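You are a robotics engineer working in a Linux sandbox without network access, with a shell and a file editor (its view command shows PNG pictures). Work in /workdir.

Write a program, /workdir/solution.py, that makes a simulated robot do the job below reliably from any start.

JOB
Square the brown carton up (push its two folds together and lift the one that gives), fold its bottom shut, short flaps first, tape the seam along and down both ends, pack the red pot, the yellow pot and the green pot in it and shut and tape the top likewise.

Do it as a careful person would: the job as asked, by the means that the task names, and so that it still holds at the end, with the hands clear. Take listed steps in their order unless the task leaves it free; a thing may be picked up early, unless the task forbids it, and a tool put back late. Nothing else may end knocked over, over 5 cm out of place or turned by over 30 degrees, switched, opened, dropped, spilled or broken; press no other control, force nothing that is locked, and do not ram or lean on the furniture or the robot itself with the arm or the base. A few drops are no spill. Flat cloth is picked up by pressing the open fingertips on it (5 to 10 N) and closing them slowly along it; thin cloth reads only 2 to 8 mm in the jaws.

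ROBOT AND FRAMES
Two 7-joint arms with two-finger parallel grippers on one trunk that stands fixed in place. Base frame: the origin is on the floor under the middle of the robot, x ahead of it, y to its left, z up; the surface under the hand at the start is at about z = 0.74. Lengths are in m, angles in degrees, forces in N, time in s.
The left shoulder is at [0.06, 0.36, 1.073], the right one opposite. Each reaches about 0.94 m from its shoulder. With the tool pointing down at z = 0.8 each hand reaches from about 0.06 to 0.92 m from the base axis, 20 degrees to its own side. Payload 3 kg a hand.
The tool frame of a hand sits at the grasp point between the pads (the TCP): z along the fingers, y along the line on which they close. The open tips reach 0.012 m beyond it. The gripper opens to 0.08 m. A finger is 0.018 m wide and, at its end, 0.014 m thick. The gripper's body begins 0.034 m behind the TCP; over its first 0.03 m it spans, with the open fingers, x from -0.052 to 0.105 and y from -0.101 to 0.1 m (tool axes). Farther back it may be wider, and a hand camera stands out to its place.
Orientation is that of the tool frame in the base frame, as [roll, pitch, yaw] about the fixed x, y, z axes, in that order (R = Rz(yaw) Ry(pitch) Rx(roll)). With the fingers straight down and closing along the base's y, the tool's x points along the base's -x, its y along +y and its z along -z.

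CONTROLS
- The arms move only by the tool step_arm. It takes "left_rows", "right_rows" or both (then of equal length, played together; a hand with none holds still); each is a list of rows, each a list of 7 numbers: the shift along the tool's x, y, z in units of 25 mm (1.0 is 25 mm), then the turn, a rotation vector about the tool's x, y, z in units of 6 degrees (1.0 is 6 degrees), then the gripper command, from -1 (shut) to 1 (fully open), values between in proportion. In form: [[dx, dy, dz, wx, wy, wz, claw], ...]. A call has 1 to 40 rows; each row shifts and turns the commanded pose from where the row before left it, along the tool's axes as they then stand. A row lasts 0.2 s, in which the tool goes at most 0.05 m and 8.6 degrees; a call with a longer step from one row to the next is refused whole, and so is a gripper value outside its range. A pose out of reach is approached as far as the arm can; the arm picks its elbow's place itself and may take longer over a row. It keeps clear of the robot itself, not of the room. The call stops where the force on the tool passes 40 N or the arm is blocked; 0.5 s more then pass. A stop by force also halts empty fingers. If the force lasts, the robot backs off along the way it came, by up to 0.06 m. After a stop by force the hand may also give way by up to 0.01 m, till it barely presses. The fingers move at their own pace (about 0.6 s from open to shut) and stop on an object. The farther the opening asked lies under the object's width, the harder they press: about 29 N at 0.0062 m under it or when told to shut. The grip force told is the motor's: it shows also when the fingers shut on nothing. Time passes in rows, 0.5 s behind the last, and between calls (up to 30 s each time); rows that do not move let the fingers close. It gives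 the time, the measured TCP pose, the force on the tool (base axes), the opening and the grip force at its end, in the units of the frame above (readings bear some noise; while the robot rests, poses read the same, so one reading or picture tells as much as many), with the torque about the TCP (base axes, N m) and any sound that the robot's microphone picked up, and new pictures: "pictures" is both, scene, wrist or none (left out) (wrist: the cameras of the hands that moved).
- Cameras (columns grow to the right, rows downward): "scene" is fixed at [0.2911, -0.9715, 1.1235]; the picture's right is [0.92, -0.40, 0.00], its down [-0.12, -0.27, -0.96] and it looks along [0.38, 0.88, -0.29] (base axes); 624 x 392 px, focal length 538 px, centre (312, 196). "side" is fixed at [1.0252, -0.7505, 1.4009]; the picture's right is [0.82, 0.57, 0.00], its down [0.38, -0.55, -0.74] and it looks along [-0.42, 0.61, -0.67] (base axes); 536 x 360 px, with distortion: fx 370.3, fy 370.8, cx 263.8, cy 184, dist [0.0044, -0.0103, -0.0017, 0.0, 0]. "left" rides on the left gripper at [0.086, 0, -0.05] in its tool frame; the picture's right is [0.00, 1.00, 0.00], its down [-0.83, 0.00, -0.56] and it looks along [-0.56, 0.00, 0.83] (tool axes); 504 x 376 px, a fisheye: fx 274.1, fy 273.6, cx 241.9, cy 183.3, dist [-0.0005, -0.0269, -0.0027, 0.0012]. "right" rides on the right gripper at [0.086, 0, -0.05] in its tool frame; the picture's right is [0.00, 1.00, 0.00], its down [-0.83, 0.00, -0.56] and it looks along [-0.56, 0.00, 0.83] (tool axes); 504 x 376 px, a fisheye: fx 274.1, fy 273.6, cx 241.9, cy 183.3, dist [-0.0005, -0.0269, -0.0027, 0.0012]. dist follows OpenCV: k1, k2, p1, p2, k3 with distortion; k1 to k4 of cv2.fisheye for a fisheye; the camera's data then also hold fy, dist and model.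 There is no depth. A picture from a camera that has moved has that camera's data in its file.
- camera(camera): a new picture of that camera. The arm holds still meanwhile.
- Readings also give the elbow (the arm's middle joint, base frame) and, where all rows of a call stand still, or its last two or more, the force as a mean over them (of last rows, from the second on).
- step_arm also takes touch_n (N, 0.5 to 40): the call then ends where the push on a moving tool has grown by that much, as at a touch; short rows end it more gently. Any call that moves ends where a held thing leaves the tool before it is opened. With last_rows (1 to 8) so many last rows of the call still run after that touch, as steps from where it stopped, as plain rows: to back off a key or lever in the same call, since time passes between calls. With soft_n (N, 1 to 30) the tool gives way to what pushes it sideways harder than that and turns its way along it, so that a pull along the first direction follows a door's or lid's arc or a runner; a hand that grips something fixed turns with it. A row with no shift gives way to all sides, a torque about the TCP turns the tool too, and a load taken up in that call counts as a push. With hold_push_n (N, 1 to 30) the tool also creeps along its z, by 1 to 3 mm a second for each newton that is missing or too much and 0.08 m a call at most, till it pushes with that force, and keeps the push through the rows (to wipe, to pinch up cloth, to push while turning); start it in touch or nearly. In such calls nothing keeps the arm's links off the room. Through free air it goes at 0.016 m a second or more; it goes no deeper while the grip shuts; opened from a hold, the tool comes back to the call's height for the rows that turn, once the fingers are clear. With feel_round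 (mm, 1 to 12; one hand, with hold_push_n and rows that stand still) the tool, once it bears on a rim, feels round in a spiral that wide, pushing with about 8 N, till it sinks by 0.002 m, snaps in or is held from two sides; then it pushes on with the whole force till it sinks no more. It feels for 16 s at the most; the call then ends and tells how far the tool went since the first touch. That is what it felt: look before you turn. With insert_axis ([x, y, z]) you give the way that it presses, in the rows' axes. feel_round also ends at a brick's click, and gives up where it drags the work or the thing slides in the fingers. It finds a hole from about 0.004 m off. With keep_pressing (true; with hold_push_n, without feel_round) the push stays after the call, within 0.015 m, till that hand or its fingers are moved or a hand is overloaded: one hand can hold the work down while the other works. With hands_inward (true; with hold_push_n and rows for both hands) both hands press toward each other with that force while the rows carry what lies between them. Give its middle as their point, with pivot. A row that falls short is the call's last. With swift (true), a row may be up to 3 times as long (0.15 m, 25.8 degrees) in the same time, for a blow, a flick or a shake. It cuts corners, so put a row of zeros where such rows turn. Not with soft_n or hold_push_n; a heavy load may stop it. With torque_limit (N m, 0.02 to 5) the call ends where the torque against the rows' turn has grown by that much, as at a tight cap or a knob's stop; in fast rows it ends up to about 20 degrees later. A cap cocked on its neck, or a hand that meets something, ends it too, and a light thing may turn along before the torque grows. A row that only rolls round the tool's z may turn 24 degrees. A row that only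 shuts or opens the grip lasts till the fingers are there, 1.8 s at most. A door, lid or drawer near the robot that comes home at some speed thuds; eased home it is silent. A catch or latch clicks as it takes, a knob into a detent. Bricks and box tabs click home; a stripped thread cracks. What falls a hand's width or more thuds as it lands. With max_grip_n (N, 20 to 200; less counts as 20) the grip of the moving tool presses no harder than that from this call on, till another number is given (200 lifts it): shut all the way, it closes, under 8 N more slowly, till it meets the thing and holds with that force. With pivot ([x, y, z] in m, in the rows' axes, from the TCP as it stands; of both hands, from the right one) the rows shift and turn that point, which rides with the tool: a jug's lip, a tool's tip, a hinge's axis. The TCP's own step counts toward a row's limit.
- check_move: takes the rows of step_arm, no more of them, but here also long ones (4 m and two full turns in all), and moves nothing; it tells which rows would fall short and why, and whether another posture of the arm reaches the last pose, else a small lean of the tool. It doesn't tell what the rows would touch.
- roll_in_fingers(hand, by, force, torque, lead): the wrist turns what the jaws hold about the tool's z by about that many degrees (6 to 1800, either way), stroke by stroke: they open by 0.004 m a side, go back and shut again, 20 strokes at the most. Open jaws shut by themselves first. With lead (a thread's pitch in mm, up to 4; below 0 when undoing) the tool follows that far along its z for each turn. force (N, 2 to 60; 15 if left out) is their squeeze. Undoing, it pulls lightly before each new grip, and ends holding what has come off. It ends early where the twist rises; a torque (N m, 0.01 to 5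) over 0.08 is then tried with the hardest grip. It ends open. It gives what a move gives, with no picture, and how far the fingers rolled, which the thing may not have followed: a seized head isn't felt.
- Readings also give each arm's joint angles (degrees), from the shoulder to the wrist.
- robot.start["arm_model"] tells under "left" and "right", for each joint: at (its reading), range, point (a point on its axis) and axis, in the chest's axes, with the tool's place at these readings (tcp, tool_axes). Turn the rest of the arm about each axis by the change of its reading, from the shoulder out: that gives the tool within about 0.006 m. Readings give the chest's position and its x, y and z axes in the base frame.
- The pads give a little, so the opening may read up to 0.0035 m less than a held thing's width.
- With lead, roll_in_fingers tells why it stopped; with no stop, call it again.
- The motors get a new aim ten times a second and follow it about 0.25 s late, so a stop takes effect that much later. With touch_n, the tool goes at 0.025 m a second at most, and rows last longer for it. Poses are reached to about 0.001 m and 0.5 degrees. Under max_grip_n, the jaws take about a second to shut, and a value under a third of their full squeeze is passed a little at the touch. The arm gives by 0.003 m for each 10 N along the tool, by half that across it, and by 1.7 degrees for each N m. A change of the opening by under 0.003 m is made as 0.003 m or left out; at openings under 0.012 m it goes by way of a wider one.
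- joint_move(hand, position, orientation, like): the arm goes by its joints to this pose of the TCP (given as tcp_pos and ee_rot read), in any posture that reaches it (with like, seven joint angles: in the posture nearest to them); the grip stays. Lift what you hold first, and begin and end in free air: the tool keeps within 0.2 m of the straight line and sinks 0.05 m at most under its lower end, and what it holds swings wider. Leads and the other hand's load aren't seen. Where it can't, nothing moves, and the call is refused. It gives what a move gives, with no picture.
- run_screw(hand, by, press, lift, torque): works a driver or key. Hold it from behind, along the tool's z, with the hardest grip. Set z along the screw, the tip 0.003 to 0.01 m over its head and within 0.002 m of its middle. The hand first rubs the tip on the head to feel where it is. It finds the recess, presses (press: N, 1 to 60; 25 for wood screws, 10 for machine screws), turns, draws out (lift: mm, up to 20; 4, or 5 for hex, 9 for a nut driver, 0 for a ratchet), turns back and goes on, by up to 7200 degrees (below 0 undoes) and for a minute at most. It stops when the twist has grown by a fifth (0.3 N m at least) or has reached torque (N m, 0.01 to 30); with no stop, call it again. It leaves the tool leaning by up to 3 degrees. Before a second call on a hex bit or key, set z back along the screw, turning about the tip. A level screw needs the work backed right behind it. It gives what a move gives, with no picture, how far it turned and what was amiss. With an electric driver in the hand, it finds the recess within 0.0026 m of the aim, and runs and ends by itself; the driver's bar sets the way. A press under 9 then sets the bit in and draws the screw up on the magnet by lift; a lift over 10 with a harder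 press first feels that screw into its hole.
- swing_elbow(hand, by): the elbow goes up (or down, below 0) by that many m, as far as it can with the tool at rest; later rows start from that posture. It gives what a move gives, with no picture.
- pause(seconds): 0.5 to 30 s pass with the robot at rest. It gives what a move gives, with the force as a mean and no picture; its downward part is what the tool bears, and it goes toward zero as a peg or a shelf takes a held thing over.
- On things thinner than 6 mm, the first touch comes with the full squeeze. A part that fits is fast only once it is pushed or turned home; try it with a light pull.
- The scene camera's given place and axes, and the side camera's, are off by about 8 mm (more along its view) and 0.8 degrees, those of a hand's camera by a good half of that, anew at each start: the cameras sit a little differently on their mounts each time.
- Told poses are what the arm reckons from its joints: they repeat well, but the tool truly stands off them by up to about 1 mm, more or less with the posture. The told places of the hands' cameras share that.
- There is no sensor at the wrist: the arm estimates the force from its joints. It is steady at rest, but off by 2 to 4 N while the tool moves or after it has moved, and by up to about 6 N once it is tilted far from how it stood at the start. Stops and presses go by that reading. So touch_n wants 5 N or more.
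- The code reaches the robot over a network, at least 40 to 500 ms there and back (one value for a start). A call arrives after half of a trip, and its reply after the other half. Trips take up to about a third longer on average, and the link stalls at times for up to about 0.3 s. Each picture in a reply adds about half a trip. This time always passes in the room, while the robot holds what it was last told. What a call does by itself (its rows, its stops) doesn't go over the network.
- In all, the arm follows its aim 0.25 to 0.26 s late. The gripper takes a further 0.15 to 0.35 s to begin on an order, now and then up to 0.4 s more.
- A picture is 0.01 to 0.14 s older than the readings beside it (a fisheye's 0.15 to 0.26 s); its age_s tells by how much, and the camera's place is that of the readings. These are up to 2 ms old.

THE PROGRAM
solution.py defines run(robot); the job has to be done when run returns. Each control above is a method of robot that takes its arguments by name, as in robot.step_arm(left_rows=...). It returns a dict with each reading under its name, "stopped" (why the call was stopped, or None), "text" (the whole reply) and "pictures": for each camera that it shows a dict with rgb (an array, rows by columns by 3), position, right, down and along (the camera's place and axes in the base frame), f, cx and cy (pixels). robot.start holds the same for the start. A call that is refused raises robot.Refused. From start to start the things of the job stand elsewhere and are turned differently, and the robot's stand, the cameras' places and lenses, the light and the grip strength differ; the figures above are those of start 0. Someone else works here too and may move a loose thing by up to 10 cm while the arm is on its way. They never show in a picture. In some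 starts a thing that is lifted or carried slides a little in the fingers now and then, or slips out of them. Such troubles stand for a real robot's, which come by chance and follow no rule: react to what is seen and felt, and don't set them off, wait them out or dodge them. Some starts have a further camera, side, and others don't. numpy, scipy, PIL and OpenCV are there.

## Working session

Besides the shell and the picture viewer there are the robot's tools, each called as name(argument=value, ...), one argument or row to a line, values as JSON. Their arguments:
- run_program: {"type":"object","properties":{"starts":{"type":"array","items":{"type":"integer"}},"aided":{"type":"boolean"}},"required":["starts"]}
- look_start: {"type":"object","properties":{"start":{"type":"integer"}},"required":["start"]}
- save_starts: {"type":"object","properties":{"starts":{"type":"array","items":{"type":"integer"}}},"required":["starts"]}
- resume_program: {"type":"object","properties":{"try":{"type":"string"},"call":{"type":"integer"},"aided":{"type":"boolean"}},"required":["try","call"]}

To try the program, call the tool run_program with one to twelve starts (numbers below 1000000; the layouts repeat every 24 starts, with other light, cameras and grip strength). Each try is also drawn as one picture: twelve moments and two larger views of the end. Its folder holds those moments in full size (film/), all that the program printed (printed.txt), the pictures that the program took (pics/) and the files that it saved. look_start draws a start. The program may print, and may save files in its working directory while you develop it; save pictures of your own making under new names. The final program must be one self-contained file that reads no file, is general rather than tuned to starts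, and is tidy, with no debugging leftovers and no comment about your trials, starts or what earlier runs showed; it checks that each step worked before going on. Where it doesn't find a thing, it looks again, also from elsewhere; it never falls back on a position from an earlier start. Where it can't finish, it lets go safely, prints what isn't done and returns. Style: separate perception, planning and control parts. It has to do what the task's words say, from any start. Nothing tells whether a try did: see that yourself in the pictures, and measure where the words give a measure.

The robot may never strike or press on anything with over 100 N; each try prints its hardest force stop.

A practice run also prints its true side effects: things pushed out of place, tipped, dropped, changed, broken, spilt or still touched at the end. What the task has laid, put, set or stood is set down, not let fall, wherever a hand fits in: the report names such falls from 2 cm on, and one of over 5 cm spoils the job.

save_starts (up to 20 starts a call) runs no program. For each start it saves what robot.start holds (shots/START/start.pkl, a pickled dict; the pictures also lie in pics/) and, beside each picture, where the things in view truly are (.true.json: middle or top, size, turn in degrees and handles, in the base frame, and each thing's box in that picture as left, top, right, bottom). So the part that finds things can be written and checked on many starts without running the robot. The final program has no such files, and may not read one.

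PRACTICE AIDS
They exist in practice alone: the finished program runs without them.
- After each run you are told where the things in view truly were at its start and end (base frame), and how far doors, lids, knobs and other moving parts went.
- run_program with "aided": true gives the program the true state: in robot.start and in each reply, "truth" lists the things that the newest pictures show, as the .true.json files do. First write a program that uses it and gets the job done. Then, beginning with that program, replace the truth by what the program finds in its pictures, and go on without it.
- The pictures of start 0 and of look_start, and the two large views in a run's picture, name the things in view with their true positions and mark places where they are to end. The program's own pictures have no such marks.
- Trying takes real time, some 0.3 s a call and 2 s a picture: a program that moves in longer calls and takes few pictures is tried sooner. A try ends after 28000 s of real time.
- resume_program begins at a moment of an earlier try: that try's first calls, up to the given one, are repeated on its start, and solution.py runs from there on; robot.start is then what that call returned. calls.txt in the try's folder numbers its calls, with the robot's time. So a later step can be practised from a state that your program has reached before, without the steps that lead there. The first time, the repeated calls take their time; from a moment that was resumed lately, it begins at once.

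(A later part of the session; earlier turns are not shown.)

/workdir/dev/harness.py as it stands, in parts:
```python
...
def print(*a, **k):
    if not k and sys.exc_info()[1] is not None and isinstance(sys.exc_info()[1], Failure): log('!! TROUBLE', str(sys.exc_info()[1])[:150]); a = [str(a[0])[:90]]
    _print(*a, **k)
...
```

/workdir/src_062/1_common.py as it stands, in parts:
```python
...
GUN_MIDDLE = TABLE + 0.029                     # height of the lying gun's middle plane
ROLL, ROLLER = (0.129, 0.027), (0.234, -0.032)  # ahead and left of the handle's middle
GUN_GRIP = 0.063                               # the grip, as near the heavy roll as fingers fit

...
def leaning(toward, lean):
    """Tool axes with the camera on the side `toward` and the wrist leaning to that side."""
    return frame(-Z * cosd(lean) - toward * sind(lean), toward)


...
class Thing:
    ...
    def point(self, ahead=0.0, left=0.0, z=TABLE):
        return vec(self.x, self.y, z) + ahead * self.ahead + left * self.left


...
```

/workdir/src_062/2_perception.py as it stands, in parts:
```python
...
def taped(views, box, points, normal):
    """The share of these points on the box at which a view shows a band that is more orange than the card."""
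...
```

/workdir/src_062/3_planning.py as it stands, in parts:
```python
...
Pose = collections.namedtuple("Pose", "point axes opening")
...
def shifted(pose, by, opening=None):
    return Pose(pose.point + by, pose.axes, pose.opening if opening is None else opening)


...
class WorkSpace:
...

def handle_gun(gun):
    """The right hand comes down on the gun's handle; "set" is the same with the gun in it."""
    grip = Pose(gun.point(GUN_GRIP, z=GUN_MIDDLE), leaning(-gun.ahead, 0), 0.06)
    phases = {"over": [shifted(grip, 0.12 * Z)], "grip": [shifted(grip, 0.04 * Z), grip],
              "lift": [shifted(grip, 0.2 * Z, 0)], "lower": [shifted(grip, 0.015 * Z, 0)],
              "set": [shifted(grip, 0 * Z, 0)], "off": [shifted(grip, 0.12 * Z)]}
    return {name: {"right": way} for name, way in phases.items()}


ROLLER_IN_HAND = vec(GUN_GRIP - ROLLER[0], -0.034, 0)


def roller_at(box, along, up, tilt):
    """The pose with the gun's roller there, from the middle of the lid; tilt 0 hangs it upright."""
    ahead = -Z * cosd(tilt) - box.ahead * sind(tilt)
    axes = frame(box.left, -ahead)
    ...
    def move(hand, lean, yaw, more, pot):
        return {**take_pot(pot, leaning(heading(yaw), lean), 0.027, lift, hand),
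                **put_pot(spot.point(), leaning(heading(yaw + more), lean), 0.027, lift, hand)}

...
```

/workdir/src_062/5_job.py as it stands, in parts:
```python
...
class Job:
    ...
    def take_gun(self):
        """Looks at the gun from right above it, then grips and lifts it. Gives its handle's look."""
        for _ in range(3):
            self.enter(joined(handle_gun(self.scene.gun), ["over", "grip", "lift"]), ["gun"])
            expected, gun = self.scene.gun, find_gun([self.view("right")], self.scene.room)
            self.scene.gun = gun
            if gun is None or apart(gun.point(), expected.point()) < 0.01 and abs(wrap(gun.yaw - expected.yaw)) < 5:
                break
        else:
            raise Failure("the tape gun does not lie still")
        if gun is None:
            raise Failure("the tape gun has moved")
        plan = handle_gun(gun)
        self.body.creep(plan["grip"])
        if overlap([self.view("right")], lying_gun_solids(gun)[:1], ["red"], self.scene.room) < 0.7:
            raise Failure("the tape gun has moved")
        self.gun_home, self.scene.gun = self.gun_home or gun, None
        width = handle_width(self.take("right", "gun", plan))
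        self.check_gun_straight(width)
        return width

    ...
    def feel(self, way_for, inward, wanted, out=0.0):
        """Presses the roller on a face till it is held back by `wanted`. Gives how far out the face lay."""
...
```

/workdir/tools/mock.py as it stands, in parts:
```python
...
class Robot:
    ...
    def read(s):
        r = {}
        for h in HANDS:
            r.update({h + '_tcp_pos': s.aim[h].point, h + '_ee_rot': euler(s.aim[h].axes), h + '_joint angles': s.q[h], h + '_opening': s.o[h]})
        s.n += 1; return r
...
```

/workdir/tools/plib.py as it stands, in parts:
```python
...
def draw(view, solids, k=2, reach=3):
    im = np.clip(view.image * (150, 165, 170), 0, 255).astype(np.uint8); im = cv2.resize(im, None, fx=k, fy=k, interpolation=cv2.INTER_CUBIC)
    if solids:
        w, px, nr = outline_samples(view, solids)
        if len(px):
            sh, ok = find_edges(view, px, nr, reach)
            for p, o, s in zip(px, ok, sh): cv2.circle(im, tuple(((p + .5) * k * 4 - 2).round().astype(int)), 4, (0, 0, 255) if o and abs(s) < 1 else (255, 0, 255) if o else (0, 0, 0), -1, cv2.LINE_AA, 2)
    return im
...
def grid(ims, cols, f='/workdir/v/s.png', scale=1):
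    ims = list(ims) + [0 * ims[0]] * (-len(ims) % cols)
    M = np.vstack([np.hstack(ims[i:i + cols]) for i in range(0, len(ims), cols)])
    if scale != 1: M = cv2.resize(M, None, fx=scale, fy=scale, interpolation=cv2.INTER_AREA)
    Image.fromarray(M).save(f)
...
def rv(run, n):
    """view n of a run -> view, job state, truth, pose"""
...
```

```bash
cd /workdir && cat tools/plib.py | head -60; for s in 34 38 41 42; do echo "## $s"; grep -B3 "TROUBLE the tape does not" runs/063_start$s/log.txt | cut -c1-100 | head -12; done
```

```text
import pickle, os, glob, json, sys, time
for f in sorted(glob.glob('/workdir/src/[1-5]_*.py')): exec(compile(open(f).read(), f, 'exec'))
from PIL import Image
np.set_printoptions(precision=4, suppress=True, linewidth=200)
def survey(n):
    d = pickle.load(open(f'/workdir/data/survey{n}.pkl', 'rb'))
    mounts = {h: np.zeros(6) for h in HANDS}
    return [View(p, mounts[h]) for h, p in d['views']], mounts, d
SURVEYS = [n for n in range(24) if os.path.exists(f'/workdir/data/survey{n}.pkl')]
def truths(T):
    o = {}
    if 'brown carton' in T: c = T['brown carton']; o['carton'] = Tube(*c['centre'][:2], c['yaw'])
    for k in POTS:
        if k + ' pot' in T: o[k] = Thing(*T[k + ' pot']['centre'][:2])
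    if 'red tape gun' in T: g = T['red tape gun']; o['gun'] = Thing(*g['handles'][0][:2], g['yaw'])
    if 'leaflet' in T:
        l = T['leaflet']; yaw = wrap(l['yaw'] + 90, 180); o['leaflet'] = Thing(*(vec(*l['centre']) - 0.0965 * heading(yaw))[:2], yaw)
    return o
def draw(view, solids, k=2, reach=3):
    im = np.clip(view.image * (150, 165, 170), 0, 255).astype(np.uint8); im = cv2.resize(im, None, fx=k, fy=k, interpolation=cv2.INTER_CUBIC)
    if solids:
        w, px, nr = outline_samples(view, solids)
        if len(px):
            sh, ok = find_edges(view, px, nr, reach)
            for p, o, s in zip(px, ok, sh): cv2.circle(im, tuple(((p + .5) * k * 4 - 2).round().astype(int)), 4, (0, 0, 255) if o and abs(s) < 1 else (255, 0, 255) if o else (0, 0, 0), -1, cv2.LINE_AA, 2)
    return im
def classes(view):
    im = np.zeros(view.image.shape, np.uint8)
    for k, c in dict(table=(60, 90, 160), card=(150, 110, 60), red=(255, 0, 0), yellow=(255, 255, 0), green=(0, 255, 0), orange=(255, 140, 0), white=(255, 255, 255)).items(): im[view.masks[k]] = c
    return im
def grid(ims, cols, f='/workdir/v/s.png', scale=1):
    ims = list(ims) + [0 * ims[0]] * (-len(ims) % cols)
    M = np.vstack([np.hstack(ims[i:i + cols]) for i in range(0, len(ims), cols)])
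    if scale != 1: M = cv2.resize(M, None, fx=scale, fy=scale, interpolation=cv2.INTER_AREA)
    Image.fromarray(M).save(f)
def scenes():
    out = {}
    for n, (r, c, g, p) in pickle.load(open('/workdir/data/scenes.pkl', 'rb')).items():
        out[n] = Scene(Room(r['edge'], r['left'], r['right'], Thing(**r['leaflet'])), Tube(**c), Thing(**g), {k: Thing(**v) for k, v in p.items()})
    return out
def why(P, ways, tr, sc, touched=(), load=(), now=None):
    paths = subdivide({h: w[0] for h, w in ways.items()}, ways, 0.04, 12); o = []
    names = {**{k: v for k, v in loose_solids(sc).items()}, 'fixed': fixed_solids(sc.room)}
    for h, t in tr.items():
        A = P.arms[h]; B = A.balls(t); m = np.minimum(t - A.low, A.high - t)
        r = [A.solve(q[None], p, 0) for q, p in zip(t, paths[h])]; miss = np.array([x[1][0] for x in r]); mob = np.array([x[2][0] for x in r])
        if m.min() < 11: o.append('%s j%d m%.0f@%d' % (h[0], m.min(0).argmin() + 1, m.min(), m.min(1).argmin()))
        if miss.max() > 7e-4: o.append('%s miss%.3f@%d' % (h[0], miss.max(), miss.argmax()))
        if mob.min() < 0.035: o.append('%s mob%.3f@%d' % (h[0], mob.min(), mob.argmin()))
        for k, v in names.items():
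            if not (k in touched and k != 'carton'):
                g = Obstacles(v).gap(B[:, :, None, :])
                if g.min() < 0.018: o.append('%s link%d-%s %.3f@%d' % (h[0], g.min(0).argmin(), k, g.min(), g.min(1).argmin()))
            if k not in touched and k != 'table':
                g = np.array([Obstacles(v).gap(hand_balls(*p, load)[:, None]) for p in paths[h]])
                if g.min() < 0.005: o.append('%s hand%d-%s %.3f@%d' % (h[0], g.min(0).argmin(), k, g.min(), g.min(1).argmin()))
    Bs = [P.arms[h].all_balls(tr[h] if h in tr else now[h][None], load if h in tr else ()) for h in HANDS]
    n = len(Arm.RADII); g = min(gap_between(Bs[0][:, :n], Bs[1]).min(), gap_between(Bs[0], Bs[1][:, :n]).min())
    if g < 0.018: o.append('arms %.3f' % g)
    return '[' + ', '.join(o) + ' /%d]' % len(next(iter(paths.values())))
## 34
 #252 cam l #253 cam r ov0.99    find_carton B(0.5887 -0.0502 -22.6 86.3 0.0 88/86 92/92) | front [0
 #254 cam l #255 cam r    taped 1.00
 #258 cam l #263 cam r    taped 0.00
!! TROUBLE the tape does not run along the seam and down both ends
--
 #337 cam l #338 cam r ov0.99    find_carton B(0.5878 -0.0445 -21.6 86.2 0.0 88/86 92/92) | front [0
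 #339 cam l #340 cam r    taped 1.00
 #343 cam l #348 cam r    taped 0.00
!! TROUBLE the tape does not run along the seam and down both ends
--
 #729 cam l #730 cam r ov0.99    find_carton B(0.5873 -0.0324 -16.7 90.3 1.0 90/89 92/92) | front [0
 #731 cam l #732 cam r    taped 1.00
## 38
 #414 cam l #415 cam r ov0.99    find_carton B(0.6267 -0.0479 -17.6 90.2 1.0 90/89 92/92) | front [0
 #416 cam l #417 cam r    taped 1.00
 #420 cam l #425 cam r    taped 0.33
!! TROUBLE the tape does not run along the seam and down both ends
## 41
 #256 cam l #257 cam r ov0.97    find_carton B(0.6151 -0.0512 -21.9 88.6 0.0 90/91 92/92) | front [0
 #258 cam l #259 cam r    taped 1.00
 #262 cam l #267 cam r    taped 0.00
!! TROUBLE the tape does not run along the seam and down both ends
## 42
 #456 cam l #457 cam r ov0.99    find_carton B(0.6239 -0.0451 -19.7 90.2 1.0 90/92 92/92) | front [0
 #458 cam l #459 cam r    taped 1.00
 #462 cam l #467 cam r    taped 0.00
!! TROUBLE the tape does not run along the seam and down both ends
--
 #534 cam l #535 cam r ov0.99    find_carton B(0.6265 -0.0416 -18.9 90.3 1.0 90/92 92/92) | front [0
 #536 cam l #537 cam r    taped 1.00
 #540 cam l #545 cam r    taped 0.00
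!! TROUBLE the tape does not run along the seam and down both ends
--
 #687 cam l #688 cam r ov0.99    find_carton B(0.6303 -0.0376 -18.0 90.5 1.0 90/92 92/92) | front [0
 #689 cam l #690 cam r    taped 1.00
```

```bash
cd /workdir && sed -n 60,90p tools/plib.py; cat > /tmp/a.py <<'E'
exec(open('/workdir/tools/plib.py').read())
ims=[]
for s,c in [(34,263),(38,425),(41,267),(42,467),(36,None),(29,None)]:
    if c is None: c=max(int(f[-7:-4]) for f in glob.glob(f'/workdir/runs/063_start{s}/view*.pkl'))
    r=rv((63,s),c); v=r[0] if isinstance(r,tuple) else r
    ims.append(draw(v,None,1))
grid(ims,3)
E
python3 /tmp/a.py
```

```text
    return '[' + ', '.join(o) + ' /%d]' % len(next(iter(paths.values())))
import importlib
def unflat(o):
    if isinstance(o, tuple) and len(o) == 3 and isinstance(o[0], str) and o[0] == '@': return globals()[o[1]](**{k: unflat(v) for k, v in o[2].items()})
    if isinstance(o, dict): return {k: unflat(v) for k, v in o.items()}
    return o
def rv(run, n):
    """view n of a run -> view, job state, truth, pose"""
    d = glob.glob('/workdir/runs/%03d_*' % run)[0] if isinstance(run, int) else '/workdir/runs/%03d_start%d' % run
    hand, pic, mount, st, T, pose = pickle.load(open(d + '/view%03d.pkl' % n, 'rb'))
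    k = sorted(int(g[-7:-4]) for g in glob.glob(d + '/view*.pkl')).index(n)
    files = sorted((f for f in glob.glob(d + '/pics/*.png') if not os.path.basename(f).startswith('000_')), key=lambda f: int(os.path.basename(f).split('_')[0]))
    pic['rgb'] = np.array(Image.open(files[k - len(glob.glob(d + '/view*.pkl'))]).convert('RGB'))
    return View(pic, mount), unflat(st), T, Pose(**pose)
```

View /workdir/v/s.png

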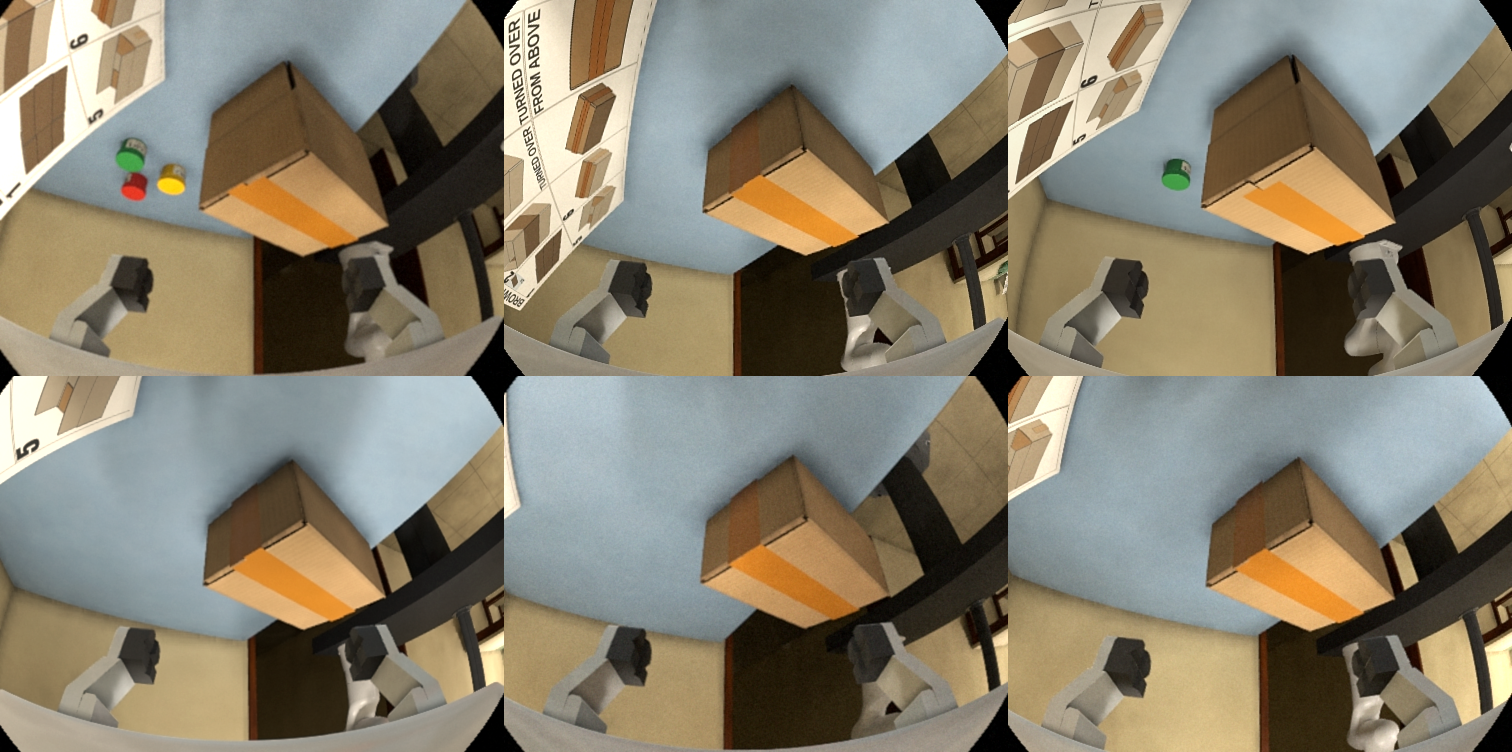

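```bash
cd /workdir && for s in 34 41 36 29 42; do echo "## $s"; awk '/== 7/{f=1} f' runs/063_start$s/log.txt | grep -m1 "find_carton" | cut -c25-230;  awk '/== 7/{f=1} f' runs/063_start$s/log.txt | grep -m1 -B2 -A6 '"ready"' | cut -c1-170; done
```

```text
## 34
v0.98    find_carton B(0.5900 -0.0576 -23.4 87.1 0.0 43/44 92/92) | front [0.623, 0.012, 0.866] yaw 157.0 tilt 90 M [ 0.5895 -0.0575  0.917 ] bb=43 fb=43 lb=89 rb=89 rw=87
    low score 0.12 [r j5 m4@24, arms -0.062 /36]
 INHAND red ta [-29.  17.   2.] tilt 92 #221 cam r    handle_width 135.0
 #222 355s lay_tape(box)["ready"], 0.02) r lag[0.1 0.1 -0.2] F[-1 2 -2] o22.0 roller[ 0.1  0.1 -0.2]  
 #223 357s way_for(out), 0.004) r lag[-1.1 1.9 -0.4] F[2 -0 -2] o22.0 roller[-4.4  3.1  0.3]  
 #224 358s way_for(out), 0.004) r lag[-1.0 1.8 0.1] F[3 -0 -2] o22.4 roller[-4.6  3.2  0.8]  
 #225 363s lay_tape(box, far)["rise"], 0.005, rest r lag[0.2 0.3 -0.3] F[-0 2 -1] o22.0 roller[ 0.2  0.2 -0.3]  
 #226 365s way_for(out), 0.004) r lag[0.6 -1.2 -5.9] F[0 2 16] o22.0 roller[-1.  -0.9 -5.9] rip 
 #227 368s ["begin"], 0.005) r lag[-0.8 -0.4 -5.7] F[1 1 18] o22.0 roller[-3.8  0.2 -5.7] rip, rip 
 #228 370s hold["off"], rest=0) l lag[0.4 0.4 -0.5] F[2 0 -0] o69.9 roller[-3.8 -0.1 -5.8]  
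## 41
v0.97    find_carton B(0.6114 -0.0578 -23.1 88.2 0.0 43/43 92/92) | front [0.645, 0.011, 0.866] yaw 157.0 tilt 90 M [ 0.612  -0.0585  0.917 ] bb=43 fb=42 lb=89 rb=89 rw=87
 INHAND red ta [-29.  17.   1.] tilt 2 #217 cam l ov0.98 #218 318s hold["press"], 0.008) l lag[-1.0 0.7 -9.7] F[-3 2 19] o68.2 roller[ 0.8 -0.  -0.1]  
 INHAND red ta [-30.  17.   1.] tilt 92 #222 cam r    handle_width 159.0
 #223 327s lay_tape(box)["ready"], 0.02) r lag[0.9 -0.3 -0.7] F[0 -3 -4] o22.0 roller[ 0.9 -0.3 -0.7]  
 #224 329s way_for(out), 0.004) r lag[-0.5 1.0 -0.3] F[5 -5 -5] o22.4 roller[-3.9  2.9  0.4]  
 #225 330s way_for(out), 0.004) r lag[-0.4 1.4 -0.6] F[4 -6 -6] o22.6 roller[-3.8  3.3  0.1]  
 #226 331s way_for(out), 0.004) r lag[-0.9 1.6 0.1] F[4 -6 -5] o22.8 roller[-4.6  3.5  0.9]  
 #227 336s lay_tape(box, far)["rise"], 0.005, rest r lag[0.7 -0.3 0.2] F[-0 -4 -4] o22.0 roller[ 1.  -0.3  0.2]  
 #228 338s way_for(out), 0.004) r lag[0.2 -1.4 -6.8] F[1 -3 15] o22.0 roller[-0.7 -1.3 -6.8] rip 
 #229 340s ["begin"], 0.005) r lag[0.4 -0.9 -6.9] F[2 -4 12] o22.0 roller[-2.1  0.1 -6.9] rip 
## 36
v0.99    find_carton B(0.6552 -0.0571 -22.1 88.8 0.0 43/43 92/92) | front [0.685, 0.013, 0.866] yaw 158.0 tilt 90 M [ 0.655 -0.058  0.917] bb=42 fb=42 lb=87 rb=87 rw=89
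 INHAND red ta [-31.  17.  -0.] tilt 0 #195 cam l ov0.99 #196 293s hold["press"], 0.008) l lag[-0.8 1.2 -9.4] F[-3 2 17] o69.2 roller[ 0.2 -0.3 -0.1]  
 INHAND red ta [-30.  17.   0.] tilt 90 #199 cam r    handle_width 133.0
 #200 301s lay_tape(box)["ready"], 0.02) r lag[0.4 0.2 -0.2] F[2 -2 -4] o22.0 roller[ 0.4  0.2 -0.2]  
 #201 303s way_for(out), 0.004) r lag[-1.4 2.5 -1.2] F[9 -4 -6] o22.0 roller[-6.7  4.6 -0.2] rip 
 #202 308s lay_tape(box, far)["rise"], 0.005, rest r lag[0.3 -0.2 0.3] F[3 -2 -6] o22.0 roller[ 0.9 -0.5  0.2] rip, rip 
 #203 310s way_for(out), 0.004) r lag[0.3 0.1 -6.8] F[4 -3 10] o22.0 roller[-0.5 -0.2 -6.8]  
 #204 312s ["begin"], 0.005) r lag[-0.5 -0.1 -6.9] F[6 -3 9] o22.0 roller[-2.6  0.5 -6.9] rip, rip 
 #205 315s hold["off"], rest=0) l lag[0.6 0.2 0.6] F[1 -2 -2] o69.9 roller[-2.7 -0.2 -6.9]  
 #206 318s ["seam"], 0.015) r lag[0.4 -0.8 -5.9] F[1 -4 10] o22.0 roller[-0.3 -1.9 -6. ] rip, rip 
## 29
v0.99    find_carton B(0.6155 -0.0599 -23.3 89.1 0.0 44/44 92/92) | front [0.648, 0.01, 0.866] yaw 157.0 tilt 90 M [ 0.616 -0.06   0.917] bb=44 fb=43 lb=88 rb=88 rw=88
 INHAND red ta [-29.  16.  -0.] tilt 0 #217 cam l ov0.99 #218 412s hold["press"], 0.008) l lag[-0.9 1.4 -9.8] F[-4 -1 18] o68.4 roller[ 0.9 -0.7  0.1]  
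 INHAND red ta [-31.  18.  -0.] tilt 90 #222 cam r    handle_width 154.0
 #223 423s lay_tape(box)["ready"], 0.02) r lag[-0.1 0.6 0.2] F[3 -4 -5] o21.8 roller[-0.1  0.6  0.2]  
 #224 425s way_for(out), 0.004) r lag[-1.8 2.0 -0.7] F[11 -5 -6] o21.8 roller[-7.3  4.4  0.4] rip 
 #225 426s way_for(out), 0.004) r lag[-1.2 1.6 -0.5] F[10 -5 -7] o21.8 roller[-5.7  4.   0.4]  
 #226 432s lay_tape(box, far)["rise"], 0.005, rest r lag[0.5 0.4 0.7] F[4 -2 -4] o21.8 roller[0.4 0.2 0.7] rip, rip 
 #227 434s way_for(out), 0.004) r lag[0.5 -0.6 -7.0] F[5 -4 11] o21.8 roller[-0.3 -0.  -7. ]  
 #228 437s ["begin"], 0.005) r lag[-0.2 -0.7 -6.7] F[6 -4 13] o21.8 roller[-2.3 -0.2 -6.7] rip, rip 
 #229 440s hold["off"], rest=0) l lag[0.1 0.6 -0.5] F[-0 0 -1] o69.6 roller[-2.3 -0.2 -6.7]  
## 42
v0.99    find_carton B(0.6160 -0.0561 -23.9 87.6 0.0 43/44 92/92) | front [0.65, 0.012, 0.866] yaw 156.0 tilt 90 M [ 0.616 -0.057  0.917] bb=43 fb=43 lb=89 rb=89 rw=87
    low score 0.24 [r j5 m7@25, arms -0.063 /36]
 INHAND red ta [-30.  17.   0.] tilt 90 #228 cam r    handle_width 120.0
 #229 431s lay_tape(box)["ready"], 0.02) r lag[0.4 -0.1 0.3] F[-0 1 -2] o21.8 roller[1.  0.1 0.2]  
 #230 433s way_for(out), 0.004) r lag[-2.0 2.1 -0.3] F[5 0 -2] o21.8 roller[-6.4  4.7  0.6] rip 
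 #231 438s lay_tape(box, far)["rise"], 0.005, rest r lag[-0.1 0.1 0.1] F[0 -0 -3] o21.8 roller[ 0.1 -0.3  0.1] rip, rip 
 #232 440s way_for(out), 0.004) r lag[0.2 -0.4 -6.0] F[1 0 13] o21.8 roller[-0.8 -0.4 -6. ]  
 #233 443s ["begin"], 0.005) r lag[-0.2 -1.0 -5.9] F[1 -0 14] o21.8 roller[-1.8 -0.9 -5.9] rip, rip 
 #234 446s hold["off"], rest=0) l lag[0.4 -0.2 -0.8] F[2 -0 -2] o70.0 roller[-1.4 -1.2 -5.9]  
 #235 449s ["seam"], 0.015) r lag[-0.7 -1.1 -5.4] F[2 -2 16] o21.8 roller[-3.8 -0.7 -5.7] rip, rip, rip 
```

```bash
cd /workdir && for d in runs/060_start* runs/063_start*; do echo -n "$(basename $d) $(grep -m1 -o 'o2[12].[0-9]   G[0-9]*' $d/log.txt | cut -c9-) "; grep -A3 '"ready"' $d/log.txt | grep -v ready | grep "way_for\|rise" | head -3 | sed -e 's/.*rest r.*roller\[[^]]*\]/RISE/' -e 's/.* o\([0-9.]*\) roller/\1/' | tr '\n' ' ' | tr -s ' ' | cut -c1-150; echo; done | grep -v '^$'
```

```text
060_start25 G39 21.9[-7. 3.7 0.1] rip RISE rip, rip 21.9[-0.9 0.2 -6.1] 
060_start27 G22 22.3[-4.1 2.8 0.2] rip 22.5[-4.2 2.9 0.7] 22.7[-4.3 2.6 0.2] 
060_start33 G35 22.0[-6.4 3.3 0.2] rip RISE rip, rip 22.0[-0.1 -1.2 -6.4] 
060_start37 G40 21.8[-5.2 3.9 0.2] rip RISE rip 21.8[-0.8 -0.2 -7.6] rip 
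060_start40 G40 22.0[-6.8 3.6 0.2] rip RISE rip, rip 22.0[-0.7 -0.8 -6.1] 
063_start26 G44 22.0[-6.5 4.7 0.6] rip RISE rip, rip 22.0[-0.2 -0.9 -7. ] 
063_start28 G38 21.8[-7.7 4.7 0.8] rip 21.8[-5.3 3.4 1.1] RISE rip, rip 
063_start29 G43 21.8[-7.3 4.4 0.4] rip 21.8[-5.7 4. 0.4] RISE rip, rip 
063_start31 G36 21.8[-6.4 4.7 0.7] rip RISE rip, rip 21.8[-0.4 -0.3 -6.4] 
063_start32 G22 
063_start34 G21 22.0[-4.4 3.1 0.3] 22.4[-4.6 3.2 0.8] RISE 
063_start35  
063_start36 G43 22.0[-6.7 4.6 -0.2] rip RISE rip, rip 22.0[-0.5 -0.2 -6.8] 
063_start38 G44 22.0[-7.5 4.6 0.2] rip 22.0[-5.5 4. -0. ] RISE rip, rip 
063_start39 G23 22.3[-4.3 3.9 0.6] rip RISE rip, rip 21.8[-0.6 -0.4 -6.8] rip 
063_start41 G21 22.4[-3.9 2.9 0.4] 22.6[-3.8 3.3 0.1] 22.8[-4.6 3.5 0.9] 
063_start42 G36 21.8[-6.4 4.7 0.6] rip RISE rip, rip 21.8[-0.8 -0.4 -6. ] 
```

```bash
cd /workdir
python3 - <<'E'
p='src/3_planning.py'; s=open(p).read()
old=s[s.index('def handle_gun(gun):'):s.index('ROLLER_IN_HAND =')]
new='''def handle_gun(gun):
    """The right hand comes down on the gun's handle; "set" is the same with the gun in it.

    Before the fingers shut they slide up to the roll, which keeps the gun from twisting in them.
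    """
    grip = Pose(gun.point(GUN_GRIP, z=GUN_MIDDLE), leaning(-gun.ahead, 0), 0.06)
    clear = shifted(grip, -0.006 * gun.ahead)
    phases = {"over": [shifted(clear, 0.12 * Z)], "grip": [shifted(clear, 0.04 * Z), clear],
              "seat": [shifted(clear, 0, 0.026)] * 4 + [shifted(grip, 0.0025 * gun.ahead, 0.026)],
              "lift": [shifted(grip, 0.2 * Z, 0)], "lower": [shifted(grip, 0.015 * Z, 0)],
              "set": [shifted(grip, 0 * Z, 0)], "off": [shifted(clear, 0, 0.03), shifted(clear, 0.12 * Z)]}
    return {name: {"right": way} for name, way in phases.items()}


'''
s=s.replace(old,new); open(p,'w').write(s)
p='src/1_common.py'; s=open(p).read()
s=s.replace("GUN_GRIP = 0.063  ","GUN_GRIP = 0.067  "); open(p,'w').write(s)
p='src/5_job.py'; s=open(p).read()
s=s.replace('''        self.gun_home, self.scene.gun = self.gun_home or gun, None
''','''        self.body.move(plan["seat"], 0.003)
        self.gun_home, self.scene.gun = self.gun_home or gun, None
'''); open(p,'w').write(s)
E
./build.sh dev 7
```

```text
2083 solution.py
```

resume_program(
  try="063_start41",
  call=199,
  aided=true,
)

```text
start 41: the program ran to its end; ended at 423 s after 88 calls; force stops 0; side effects: none; picture: runs/064_start41/film.png
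truly, at the start (base frame, m): brown carton middle [0.671, -0.167, 0.742], turned -92.0 degrees; red pot middle [0.55, 0.119, 0.76], turned -1.0 degrees; brown carton inside top [0.626, -0.165, 0.818], turned -92.0 degrees; yellow pot middle [0.502, -0.014, 0.76], turned 105.0 degrees; green pot middle [0.699, 0.071, 0.76], turned -85.0 degrees; brown carton back bottom flap middle [0.576, -0.313, 0.751], turned to 0.0 degrees (shut 90.0, open 0.0); brown carton right bottom flap middle [0.578, -0.348, 0.744], turned to -0.0 degrees (shut 90.0, open 0.0); brown carton front bottom flap middle [0.582, -0.163, 0.742], turned to 0.0 degrees (shut 90.0, open 0.0); brown carton back wall middle [0.665, -0.316, 0.751], turned to 178.0 degrees (shut 90.0, open 0.0); brown carton right wall middle [0.663, -0.352, 0.744], turned to 2.0 degrees (shut 90.0, open 0.0); brown carton left bottom flap middle [0.588, -0.128, 0.748], turned to 0.0 degrees (shut 90.0, open 0.0); brown carton left wall middle [0.672, -0.132, 0.748], turned to 2.0 degrees (shut 90.0, open 0.0); brown carton back top flap middle [0.754, -0.32, 0.751], turned to 0.0 degrees (shut 90.0, open 0.0); brown carton right top flap middle [0.748, -0.355, 0.744], turned to -0.0 degrees (shut 90.0, open 0.0); brown carton front top flap middle [0.76, -0.17, 0.742], turned to 0.0 degrees (shut 90.0, open 0.0); brown carton left top flap middle [0.757, -0.135, 0.748], turned to 0.0 degrees (shut 90.0, open 0.0)
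truly, at the end (base frame, m): brown carton middle [0.648, 0.01, 0.866], turned 158.0 degrees; red pot middle [0.566, 0.215, 0.76], turned -1.0 degrees; brown carton inside top [0.619, -0.061, 0.911], turned 158.0 degrees; yellow pot middle [0.476, 0.259, 0.76], turned 105.0 degrees; green pot middle [0.776, 0.139, 0.76], turned -85.0 degrees; brown carton right bottom flap middle [0.547, -0.033, 0.913], turned to 90.0 degrees (shut 90.0, open 0.0); brown carton back bottom flap middle [0.598, -0.094, 0.917], turned to 90.2 degrees (shut 90.0, open 0.0); brown carton front bottom flap middle [0.634, -0.025, 0.917], turned to 90.3 degrees (shut 90.0, open 0.0); brown carton right wall middle [0.513, -0.017, 0.866], turned to 87.4 degrees (shut 90.0, open 0.0); brown carton back wall middle [0.584, -0.13, 0.866], turned to 92.6 degrees (shut 90.0, open 0.0); brown carton left bottom flap middle [0.685, -0.086, 0.913], turned to 90.0 degrees (shut 90.0, open 0.0); brown carton left wall middle [0.719, -0.103, 0.866], turned to 87.4 degrees (shut 90.0, open 0.0); brown carton right top flap middle [0.513, -0.017, 0.782], turned to -0.0 degrees (shut 90.0, open 0.0); brown carton back top flap middle [0.584, -0.129, 0.778], turned to 0.8 degrees (shut 90.0, open 0.0); brown carton front top flap middle [0.648, 0.009, 0.778], turned to 1.1 degrees (shut 90.0, open 0.0); brown carton left top flap middle [0.719, -0.103, 0.782], turned to 0.0 degrees (shut 90.0, open 0.0)
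truly, parts that move: brown carton back bottom flap turns from 90 (shut) to 0 (open) degrees: 0 at the start, -4 to 90.4 on the way, 90.2 at the end; brown carton right bottom flap turns from 90 (shut) to 0 (open) degrees: -0 at the start, -0 to 162.8 on the way, 90 at the end; brown carton front bottom flap turns from 90 (shut) to 0 (open) degrees: 0 at the start, -4.1 to 90.3 on the way, 90.3 at the end; brown carton back wall turns from 90 (shut) to 0 (open) degrees: 178 at the start, 45 to 178 on the way, 92.6 at the end; brown carton right wall turns from 90 (shut) to 0 (open) degrees: 2 at the start, 2 to 135.1 on the way, 87.4 at the end; brown carton left bottom flap turns from 90 (shut) to 0 (open) degrees: 0 at the start, 0 to 161 on the way, 90 at the end; brown carton left wall turns from 90 (shut) to 0 (open) degrees: 2 at the start, 2 to 135.1 on the way, 87.4 at the end; brown carton back top flap turns from 90 (shut) to 0 (open) degrees: 0 at the start, -0.2 to 1.9 on the way, 0.8 at the end
The roller does not meet the carton.
done 287 calls
```

```bash
cd /workdir && cut -c1-170 runs/064_start41/log.txt | sed -n 4,48p
```

```text
 #206 cam r ov0.97    find_gun T(0.5753 -0.5684 -3.4) | [[0.574, -0.568, 0.769]] -3.0
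 #207 306s creep(plan["grip"]) r lag[0.3 0.0 0.4] F[1 2 1] o60.0   
 #208 cam r ov0.99 #209 309s ["seat"], 0.003) r lag[0.9 0.1 0.3] F[-2 2 -0] o25.8   
 #210 311s grip(hand, 0) r lag[0.9 0.1 0.3] F[-1 3 1] o22.0   G21
 INHAND red ta [-28.  17.  -0.] tilt 0 #211 cam r #212 314s ["lift"], 0.025) r lag[1.1 0.5 0.2] F[2 2 -4] o22.0 roller[1.3 1.  0.7]  
    handle_width 148.0
 INHAND red ta [-28.  18.  -0.] tilt 2 #213 cam r    handle_width 152.0
 INHAND red ta [-28.  17.   0.] tilt 2 #216 cam l ov0.97 #217 320s creep(list(plan.values())[1]) l lag[-0.4 0.6 -0.5] F[-1 -1 1] o70.2 roller[1.2 0.8 1.1]  
 INHAND red ta [-28.  17.   0.] tilt 2 #218 cam l ov0.98 #219 323s hold["press"], 0.008) l lag[-0.6 0.9 -9.6] F[-5 2 19] o68.4 roller[1.5 0.7 0.5]  
 INHAND red ta [-28.  17.   1.] tilt 92 #223 cam r    handle_width 158.5
 #224 331s lay_tape(box)["ready"], 0.02) r lag[0.5 0.1 -0.6] F[-1 -4 -5] o22.0 roller[ 0.5  0.2 -0.6]  
 #225 333s way_for(out), 0.004) r lag[-1.1 1.2 -0.3] F[3 -5 -5] o22.4 roller[-4.5  2.8  0.4]  
 #226 334s way_for(out), 0.004) r lag[-1.3 1.1 0.2] F[3 -6 -6] o22.4 roller[-4.7  2.8  0.9]  
 #227 335s way_for(out), 0.004) r lag[-1.1 1.6 -0.4] F[4 -5 -6] o22.6 roller[-4.6  3.1  0.3]  
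 #228 336s way_for(out), 0.004) r lag[-1.1 1.6 0.2] F[4 -6 -5] o22.6 roller[-4.5  3.3  0.9]  
 #229 337s way_for(out), 0.004) r lag[-1.7 1.8 -0.1] F[3 -5 -5] o22.8 roller[-5.1  3.5  0.6]  
 #230 342s lay_tape(box, far)["rise"], 0.005, rest r lag[0.7 0.6 -0.1] F[1 -3 -5] o22.0 roller[ 0.9  0.5 -0.1] rip, rip 
 #231 344s way_for(out), 0.004) r lag[0.2 -2.2 -9.8] F[1 -3 18] o22.0 roller[-1.2 -2.4 -9.8] rip 
 #232 345s way_for(out), 0.004) r lag[-0.1 -1.8 -6.4] F[2 -2 11] o22.0 roller[-1.  -2.4 -6.4]  
 #233 348s ["begin"], 0.005) r lag[0.1 -0.8 -6.0] F[3 -5 11] o22.0 roller[-1.5 -0.  -6. ] rip 
 #234 350s hold["off"], rest=0) l lag[-0.1 -0.3 -0.3] F[1 -0 -0] o70.0 roller[-1.6 -0.4 -6.1]  
 #235 353s ["seam"], 0.015) r lag[-0.7 -0.7 -5.7] F[3 -4 11] o22.0 roller[-3.2 -0.6 -5.9] rip, rip, rip 
 #238 359s hold["near"], rest=0) l lag[0.1 0.3 0.3] F[-0 -1 -1] o80.0 roller[-2.9 -0.8 -5.8]  
 #239 361s hold["press"], 0.005) l lag[0.4 0.1 -9.7] F[-5 1 17] o80.0 roller[-2.8 -0.8 -5.8]  
 #240 370s ["round"], 0.005, 6) r lag[0.5 0.7 -0.6] F[-1 -3 -5] o22.0 roller[ 0.8  1.  -0.3]  
 #241 371s ["round"], 0.005, 6) r lag[0.5 -0.2 -0.2] F[-0 -3 -5] o22.0 roller[0.8 0.1 0.1]  
 #242 372s way_for(out), 0.004) r lag[1.6 -0.6 -1.2] F[-5 -1 -4] o22.0 roller[ 2.5 -1.2 -0. ] rip 
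 #243 373s way_for(out), 0.004) r lag[1.3 -1.1 -1.5] F[-5 -0 -4] o22.4 roller[ 2.1 -1.7 -0.3]  
 #244 374s way_for(out), 0.004) r lag[1.6 -1.1 -1.4] F[-5 -1 -4] o22.6 roller[ 2.6 -1.8 -0. ] rip 
 #245 375s way_for(out), 0.004) r lag[1.8 -1.2 -1.5] F[-4 -0 -4] o22.8 roller[ 2.7 -2.1 -0.1]  
 #246 376s way_for(out), 0.004) r lag[1.5 -1.1 -1.5] F[-5 -1 -4] o23.2 roller[ 2.4 -2.  -0.1]  
 #247 377s way_for(out), 0.004) r lag[1.6 -1.0 -1.0] F[-3 -1 -4] o23.6 roller[ 2.4 -1.6  0.2]  
 #248 378s way_for(out), 0.004) r lag[1.5 -0.5 -1.2] F[-3 -1 -5] o23.8 roller[ 2.6 -0.9  0.2]  
 #249 379s way_for(out), 0.004) r lag[1.3 -0.3 -1.3] F[-4 -1 -4] o24.0 roller[ 2.3 -0.8  0.1]  
 #250 380s way_for(out), 0.004) r lag[1.2 -0.9 -0.5] F[-4 -2 -4] o24.4 roller[ 2.  -1.4  0.7]  
!! TROUBLE the roller does not meet the carton
 #251 382s grip(hand, pose.opening) l lag[-1.4 0.2 -9.9] F[-2 -0 17] o80.0 roller[ 2.  -1.3  0.8]  G0
 #252 384s {hand: [back, shifted(back, np.clip(1.0 l lag[0.5 -0.3 0.2] F[0 -2 0] o80.0 roller[-0.   0.  -0.7]  
 #253 386s {hand: [back, shifted(back, np.clip(1.0 r lag[0.3 0.7 0.0] F[-1 -3 -6] o24.4 roller[0.3 0.8 0. ]  
  #254 FAIL joint_move the robot refused a move: it found no way there; nothing moved REFUSED right {'left': [32.0, 29.0, -11.0, 87.0, 43.0, 71.0, -108.0], 'right': [-81.
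 INHAND red ta [-28.  18.   6.] tilt 12 #258 cam r #259 396s ["lower"], 0.015) r lag[0.3 -0.1 0.0] F[1 1 -3] o22.0 roller[ 0.2 -0.4 -0.8]  
 #260 397s settle(plan["set"]) r lag[-0.2 0.2 -0.7] F[0 0 -0] o22.0 roller[-0.2  0.2 -0.6]  
 #261 399s grip(hand, plan["off"][hand][0].opening) r lag[-0.1 0.3 -0.7] F[1 0 0] o30.0 roller[-0.1  0.3 -0.3]  G0
 #262 401s ["off"], 0.02) r lag[-0.2 -0.2 -0.4] F[2 1 0] o60.0   
 #266 cam l #267 cam r ov0.97    find_carton B(0.6157 -0.0592 -22.2 88.2 0.0 90/90 92/92) | front [0.648, 0.01, 0.866] yaw 158.0 tilt 90 M [ 0.616 -0.06   0.917] bb=90 fb
```

```bash
cd /workdir
cp src_062/1_common.py src_062/3_planning.py src_062/5_job.py src/
for s in 34 39; do grep -B8 -m1 "force on the tool passed" runs/063_start$s/log.txt | cut -c1-250 | grep -v "find_gun\|handle_w\|grip\|lift" | tail -4; awk '/== 15/{f=1} f' runs/063_start$s/log.txt | grep -m1 find_carton | cut -c25-260; done; echo; for d in runs/063_start*; do awk '/== 15/{f=1} f' $d/log.txt | grep -m1 'hold\["press"\], 0.008' | sed 's/.*008) //' | cut -c1-50; done; grep -B11 "TROUBLE the roller" runs/063_start42/log.txt | cut -c1-140
```

```text
 #640 cam l #641 cam r    taped 0.00
 INHAND red ta [-29.  19.  -1.] tilt 1 #653 cam l ov0.99 #654 1067s creep(list(plan.values())[1]) l lag[-0.2 0.2 -1.0] F[1 -0 3] o70.3 roller[ 0.6 -0.   0.9]  
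 INHAND red ta [-30.  18.  -1.] tilt 1 #655 cam l ov0.96  #656 FAIL step_arm a move was cut short: stopped in row 8 (left hand): the force on the tool passed its limit at 40 N (the readings are from after th
v0.99    find_carton B(0.5889 -0.0345 -18.5 90.1 1.0 34/39 92/92) | front [0.611, 0.039, 0.792] yaw -19.0 tilt 90 M [ 0.588 -0.034  0.843] bb=90 bt=34 fb=90 ft=37 lb=90 lt=87 rb=90 rt=87 rw=89
 #443 cam l #444 cam r    taped 0.00
 INHAND red ta [-32.  18.   0.] tilt 0 #456 cam l ov0.99 #457 775s creep(list(plan.values())[1]) l lag[0.3 -0.1 -0.3] F[0 1 2] o70.3 roller[0.8 0.  0.9]  
 INHAND red ta [-31.  17.   1.] tilt 0 #458 cam l ov0.98  #459 FAIL step_arm a move was cut short: stopped in row 8 (left hand): the force on the tool passed its limit at 40 N (the readings are from after th
v0.99    find_carton B(0.6198 -0.0494 -21.3 90.1 1.0 36/36 92/92) | front [0.647, 0.022, 0.792] yaw -21.0 tilt 90 M [ 0.6195 -0.0495  0.843 ] bb=90 bt=36 fb=90 ft=35 lb=90 lt=86 rb=90 rt=86 rw=89

l lag[-1.2 1.3 -10.2] F[-2 3 19] o69.1 roller[ 0.5
l lag[-1.1 1.2 -10.0] F[-2 -0 20] o69.2 roller[0.8
l lag[-0.4 1.2 -9.6] F[-4 3 18] o68.8 roller[ 0.7 
l lag[-0.9 0.7 -9.5] F[-3 3 21] o69.0 roller[ 0.4 
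l lag[-0.8 0.8 -9.6] F[-1 2 21] o68.0 roller[1.  0
l lag[-0.9 1.1 -9.4] F[-3 2 20] o69.2 roller[ 0.7 
l lag[-1.1 1.1 -9.5] F[-7 1 22] o68.9 roller[ 1.1 
l lag[-1.1 1.2 -9.1] F[-2 -0 17] o68.3 roller[-0.2
l lag[-0.7 1.5 -9.5] F[-5 3 20] o68.4 roller[0.9 0
l lag[-0.7 1.5 -9.3] F[-0 -1 18] o68.7 roller[0.2 
 #595 1208s ["round"], 0.005, 6) r lag[1.2 0.0 -1.2] F[-2 -1 -2] o25.9 roller[ 1.5  0.1 -0.9]  
 #596 1209s ["round"], 0.005, 6) r lag[0.8 -0.2 -0.7] F[-2 -0 -3] o25.9 roller[ 1.1 -0.1 -0.4]  
 #597 1211s way_for(out), 0.004) r lag[1.5 -0.5 -1.0] F[-2 -1 -2] o25.9 roller[ 1.7 -0.4 -0.7]  
 #598 1212s way_for(out), 0.004) r lag[1.5 0.1 -0.6] F[-2 -1 -2] o25.9 roller[ 1.7  0.3 -0.3]  
 #599 1214s way_for(out), 0.004) r lag[0.9 -0.1 -0.9] F[-2 -1 -3] o25.9 roller[ 1.2  0.  -0.6]  
 #600 1215s way_for(out), 0.004) r lag[1.5 -0.4 -0.8] F[-1 0 -3] o25.9 roller[ 1.8 -0.3 -0.5]  
 #601 1216s way_for(out), 0.004) r lag[1.0 -0.1 -0.9] F[-2 1 -2] o25.9 roller[ 1.3  0.1 -0.6]  
 #602 1217s way_for(out), 0.004) r lag[1.3 -0.2 -1.2] F[-1 1 -2] o25.9 roller[ 1.6 -0.1 -0.9]  
 #603 1219s way_for(out), 0.004) r lag[1.5 -0.6 -0.5] F[-1 1 -2] o25.9 roller[ 1.8 -0.5 -0.2]  
 #604 1220s way_for(out), 0.004) r lag[1.3 0.2 -0.8] F[-1 0 -2] o25.9 roller[ 1.5  0.4 -0.5]  
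 #605 1221s way_for(out), 0.004) r lag[1.3 -0.2 -0.8] F[-2 1 -2] o25.9 roller[ 1.5 -0.1 -0.5]  
!! TROUBLE the roller does not meet the carton
```

```bash
cd /workdir && grep -A3 "#459 FAIL" runs/063_start39/log.txt | cut -c150-420 | head -1; grep -A4 "#459 FAIL" runs/063_start39/log.txt | tail -3 | cut -c1-150; grep -A3 "#656 FAIL" runs/063_start34/log.txt | tail -2 | cut -c1-150; sed -n '459,461p' runs/063_start39/calls.txt | cut -c1-200; cat > /tmp/a.py <<'E'
exec(open('/workdir/tools/plib.py').read())
ims=[]
for s,c in [(34,655),(39,458)]:
    v,st,T,P=rv((63,s),c); ims.append(draw(v,None,1)); print(P.point, st['scene'].carton, {k[13:]:t['now'] for k,t in T.items() if 'top flap' in k})
grid(ims,2)
E
python3 /tmp/a.py
```

```text
l passed its limit at 40 N (the readings are from after th
 #460 780s grip(hand, pose.opening) l lag[-0.4 0.9 -4.1] F[-0 1 9] o79.4 roller[0.  0.1 0.1]  G0
 #461 783s {hand: [back, shifted(back, np.clip(1.0 l lag[-0.7 0.1 4.6] F[2 0 -2] o79.8 roller[-0.1  0.1  0.2]  
 INHAND red ta [-31.  17.   0.] tilt 0 #464 cam r #465 788s ["lower"], 0.015) r lag[0.2 0.4 -0.3] F[0 1 -4] o22.1 roller[ 0.1  0.7 -0.6]  
 #657 1072s grip(hand, pose.opening) l lag[-0.3 0.2 -4.2] F[1 1 10] o79.0 roller[ 0.  -0.1  0.1]  G0
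 #658 1075s {hand: [back, shifted(back, np.clip(1.0 l lag[-0.6 -0.4 4.0] F[2 -0 0] o79.8 roller[-0.1 -0.2  0.3]  
459 779.5 s step_arm
460 782.8 s step_arm
461 783.7 s joint_move
[ 0.5131 -0.0091  0.904 ] Box(x=np.float64(0.5887616483104213), y=np.float64(-0.034333058365048505), yaw=np.float64(-18.50850316637479), skew=np.float64(90.19823982893023), closed_below=True, long_flaps=(np.float64(34.450036504863114), np.float64(38.57696200724012)), short_flaps=(np.float64(92.0), np.float64(92.0))) {'left top flap': 87.2, 'front top flap': 38.9, 'back top flap': 45.3, 'right top flap': 87.6}
[ 0.545  -0.0202  0.9033] Box(x=np.float64(0.619846475594428), y=np.float64(-0.049369716571907564), yaw=np.float64(-21.29175833773497), skew=np.float64(90.0775550668952), closed_below=True, long_flaps=(np.float64(36.07360261565092), np.float64(36.31943218714204)), short_flaps=(np.float64(92.0), np.float64(92.0))) {'left top flap': 86.7, 'front top flap': 41.9, 'back top flap': 42.6, 'right top flap': 86.7}
```

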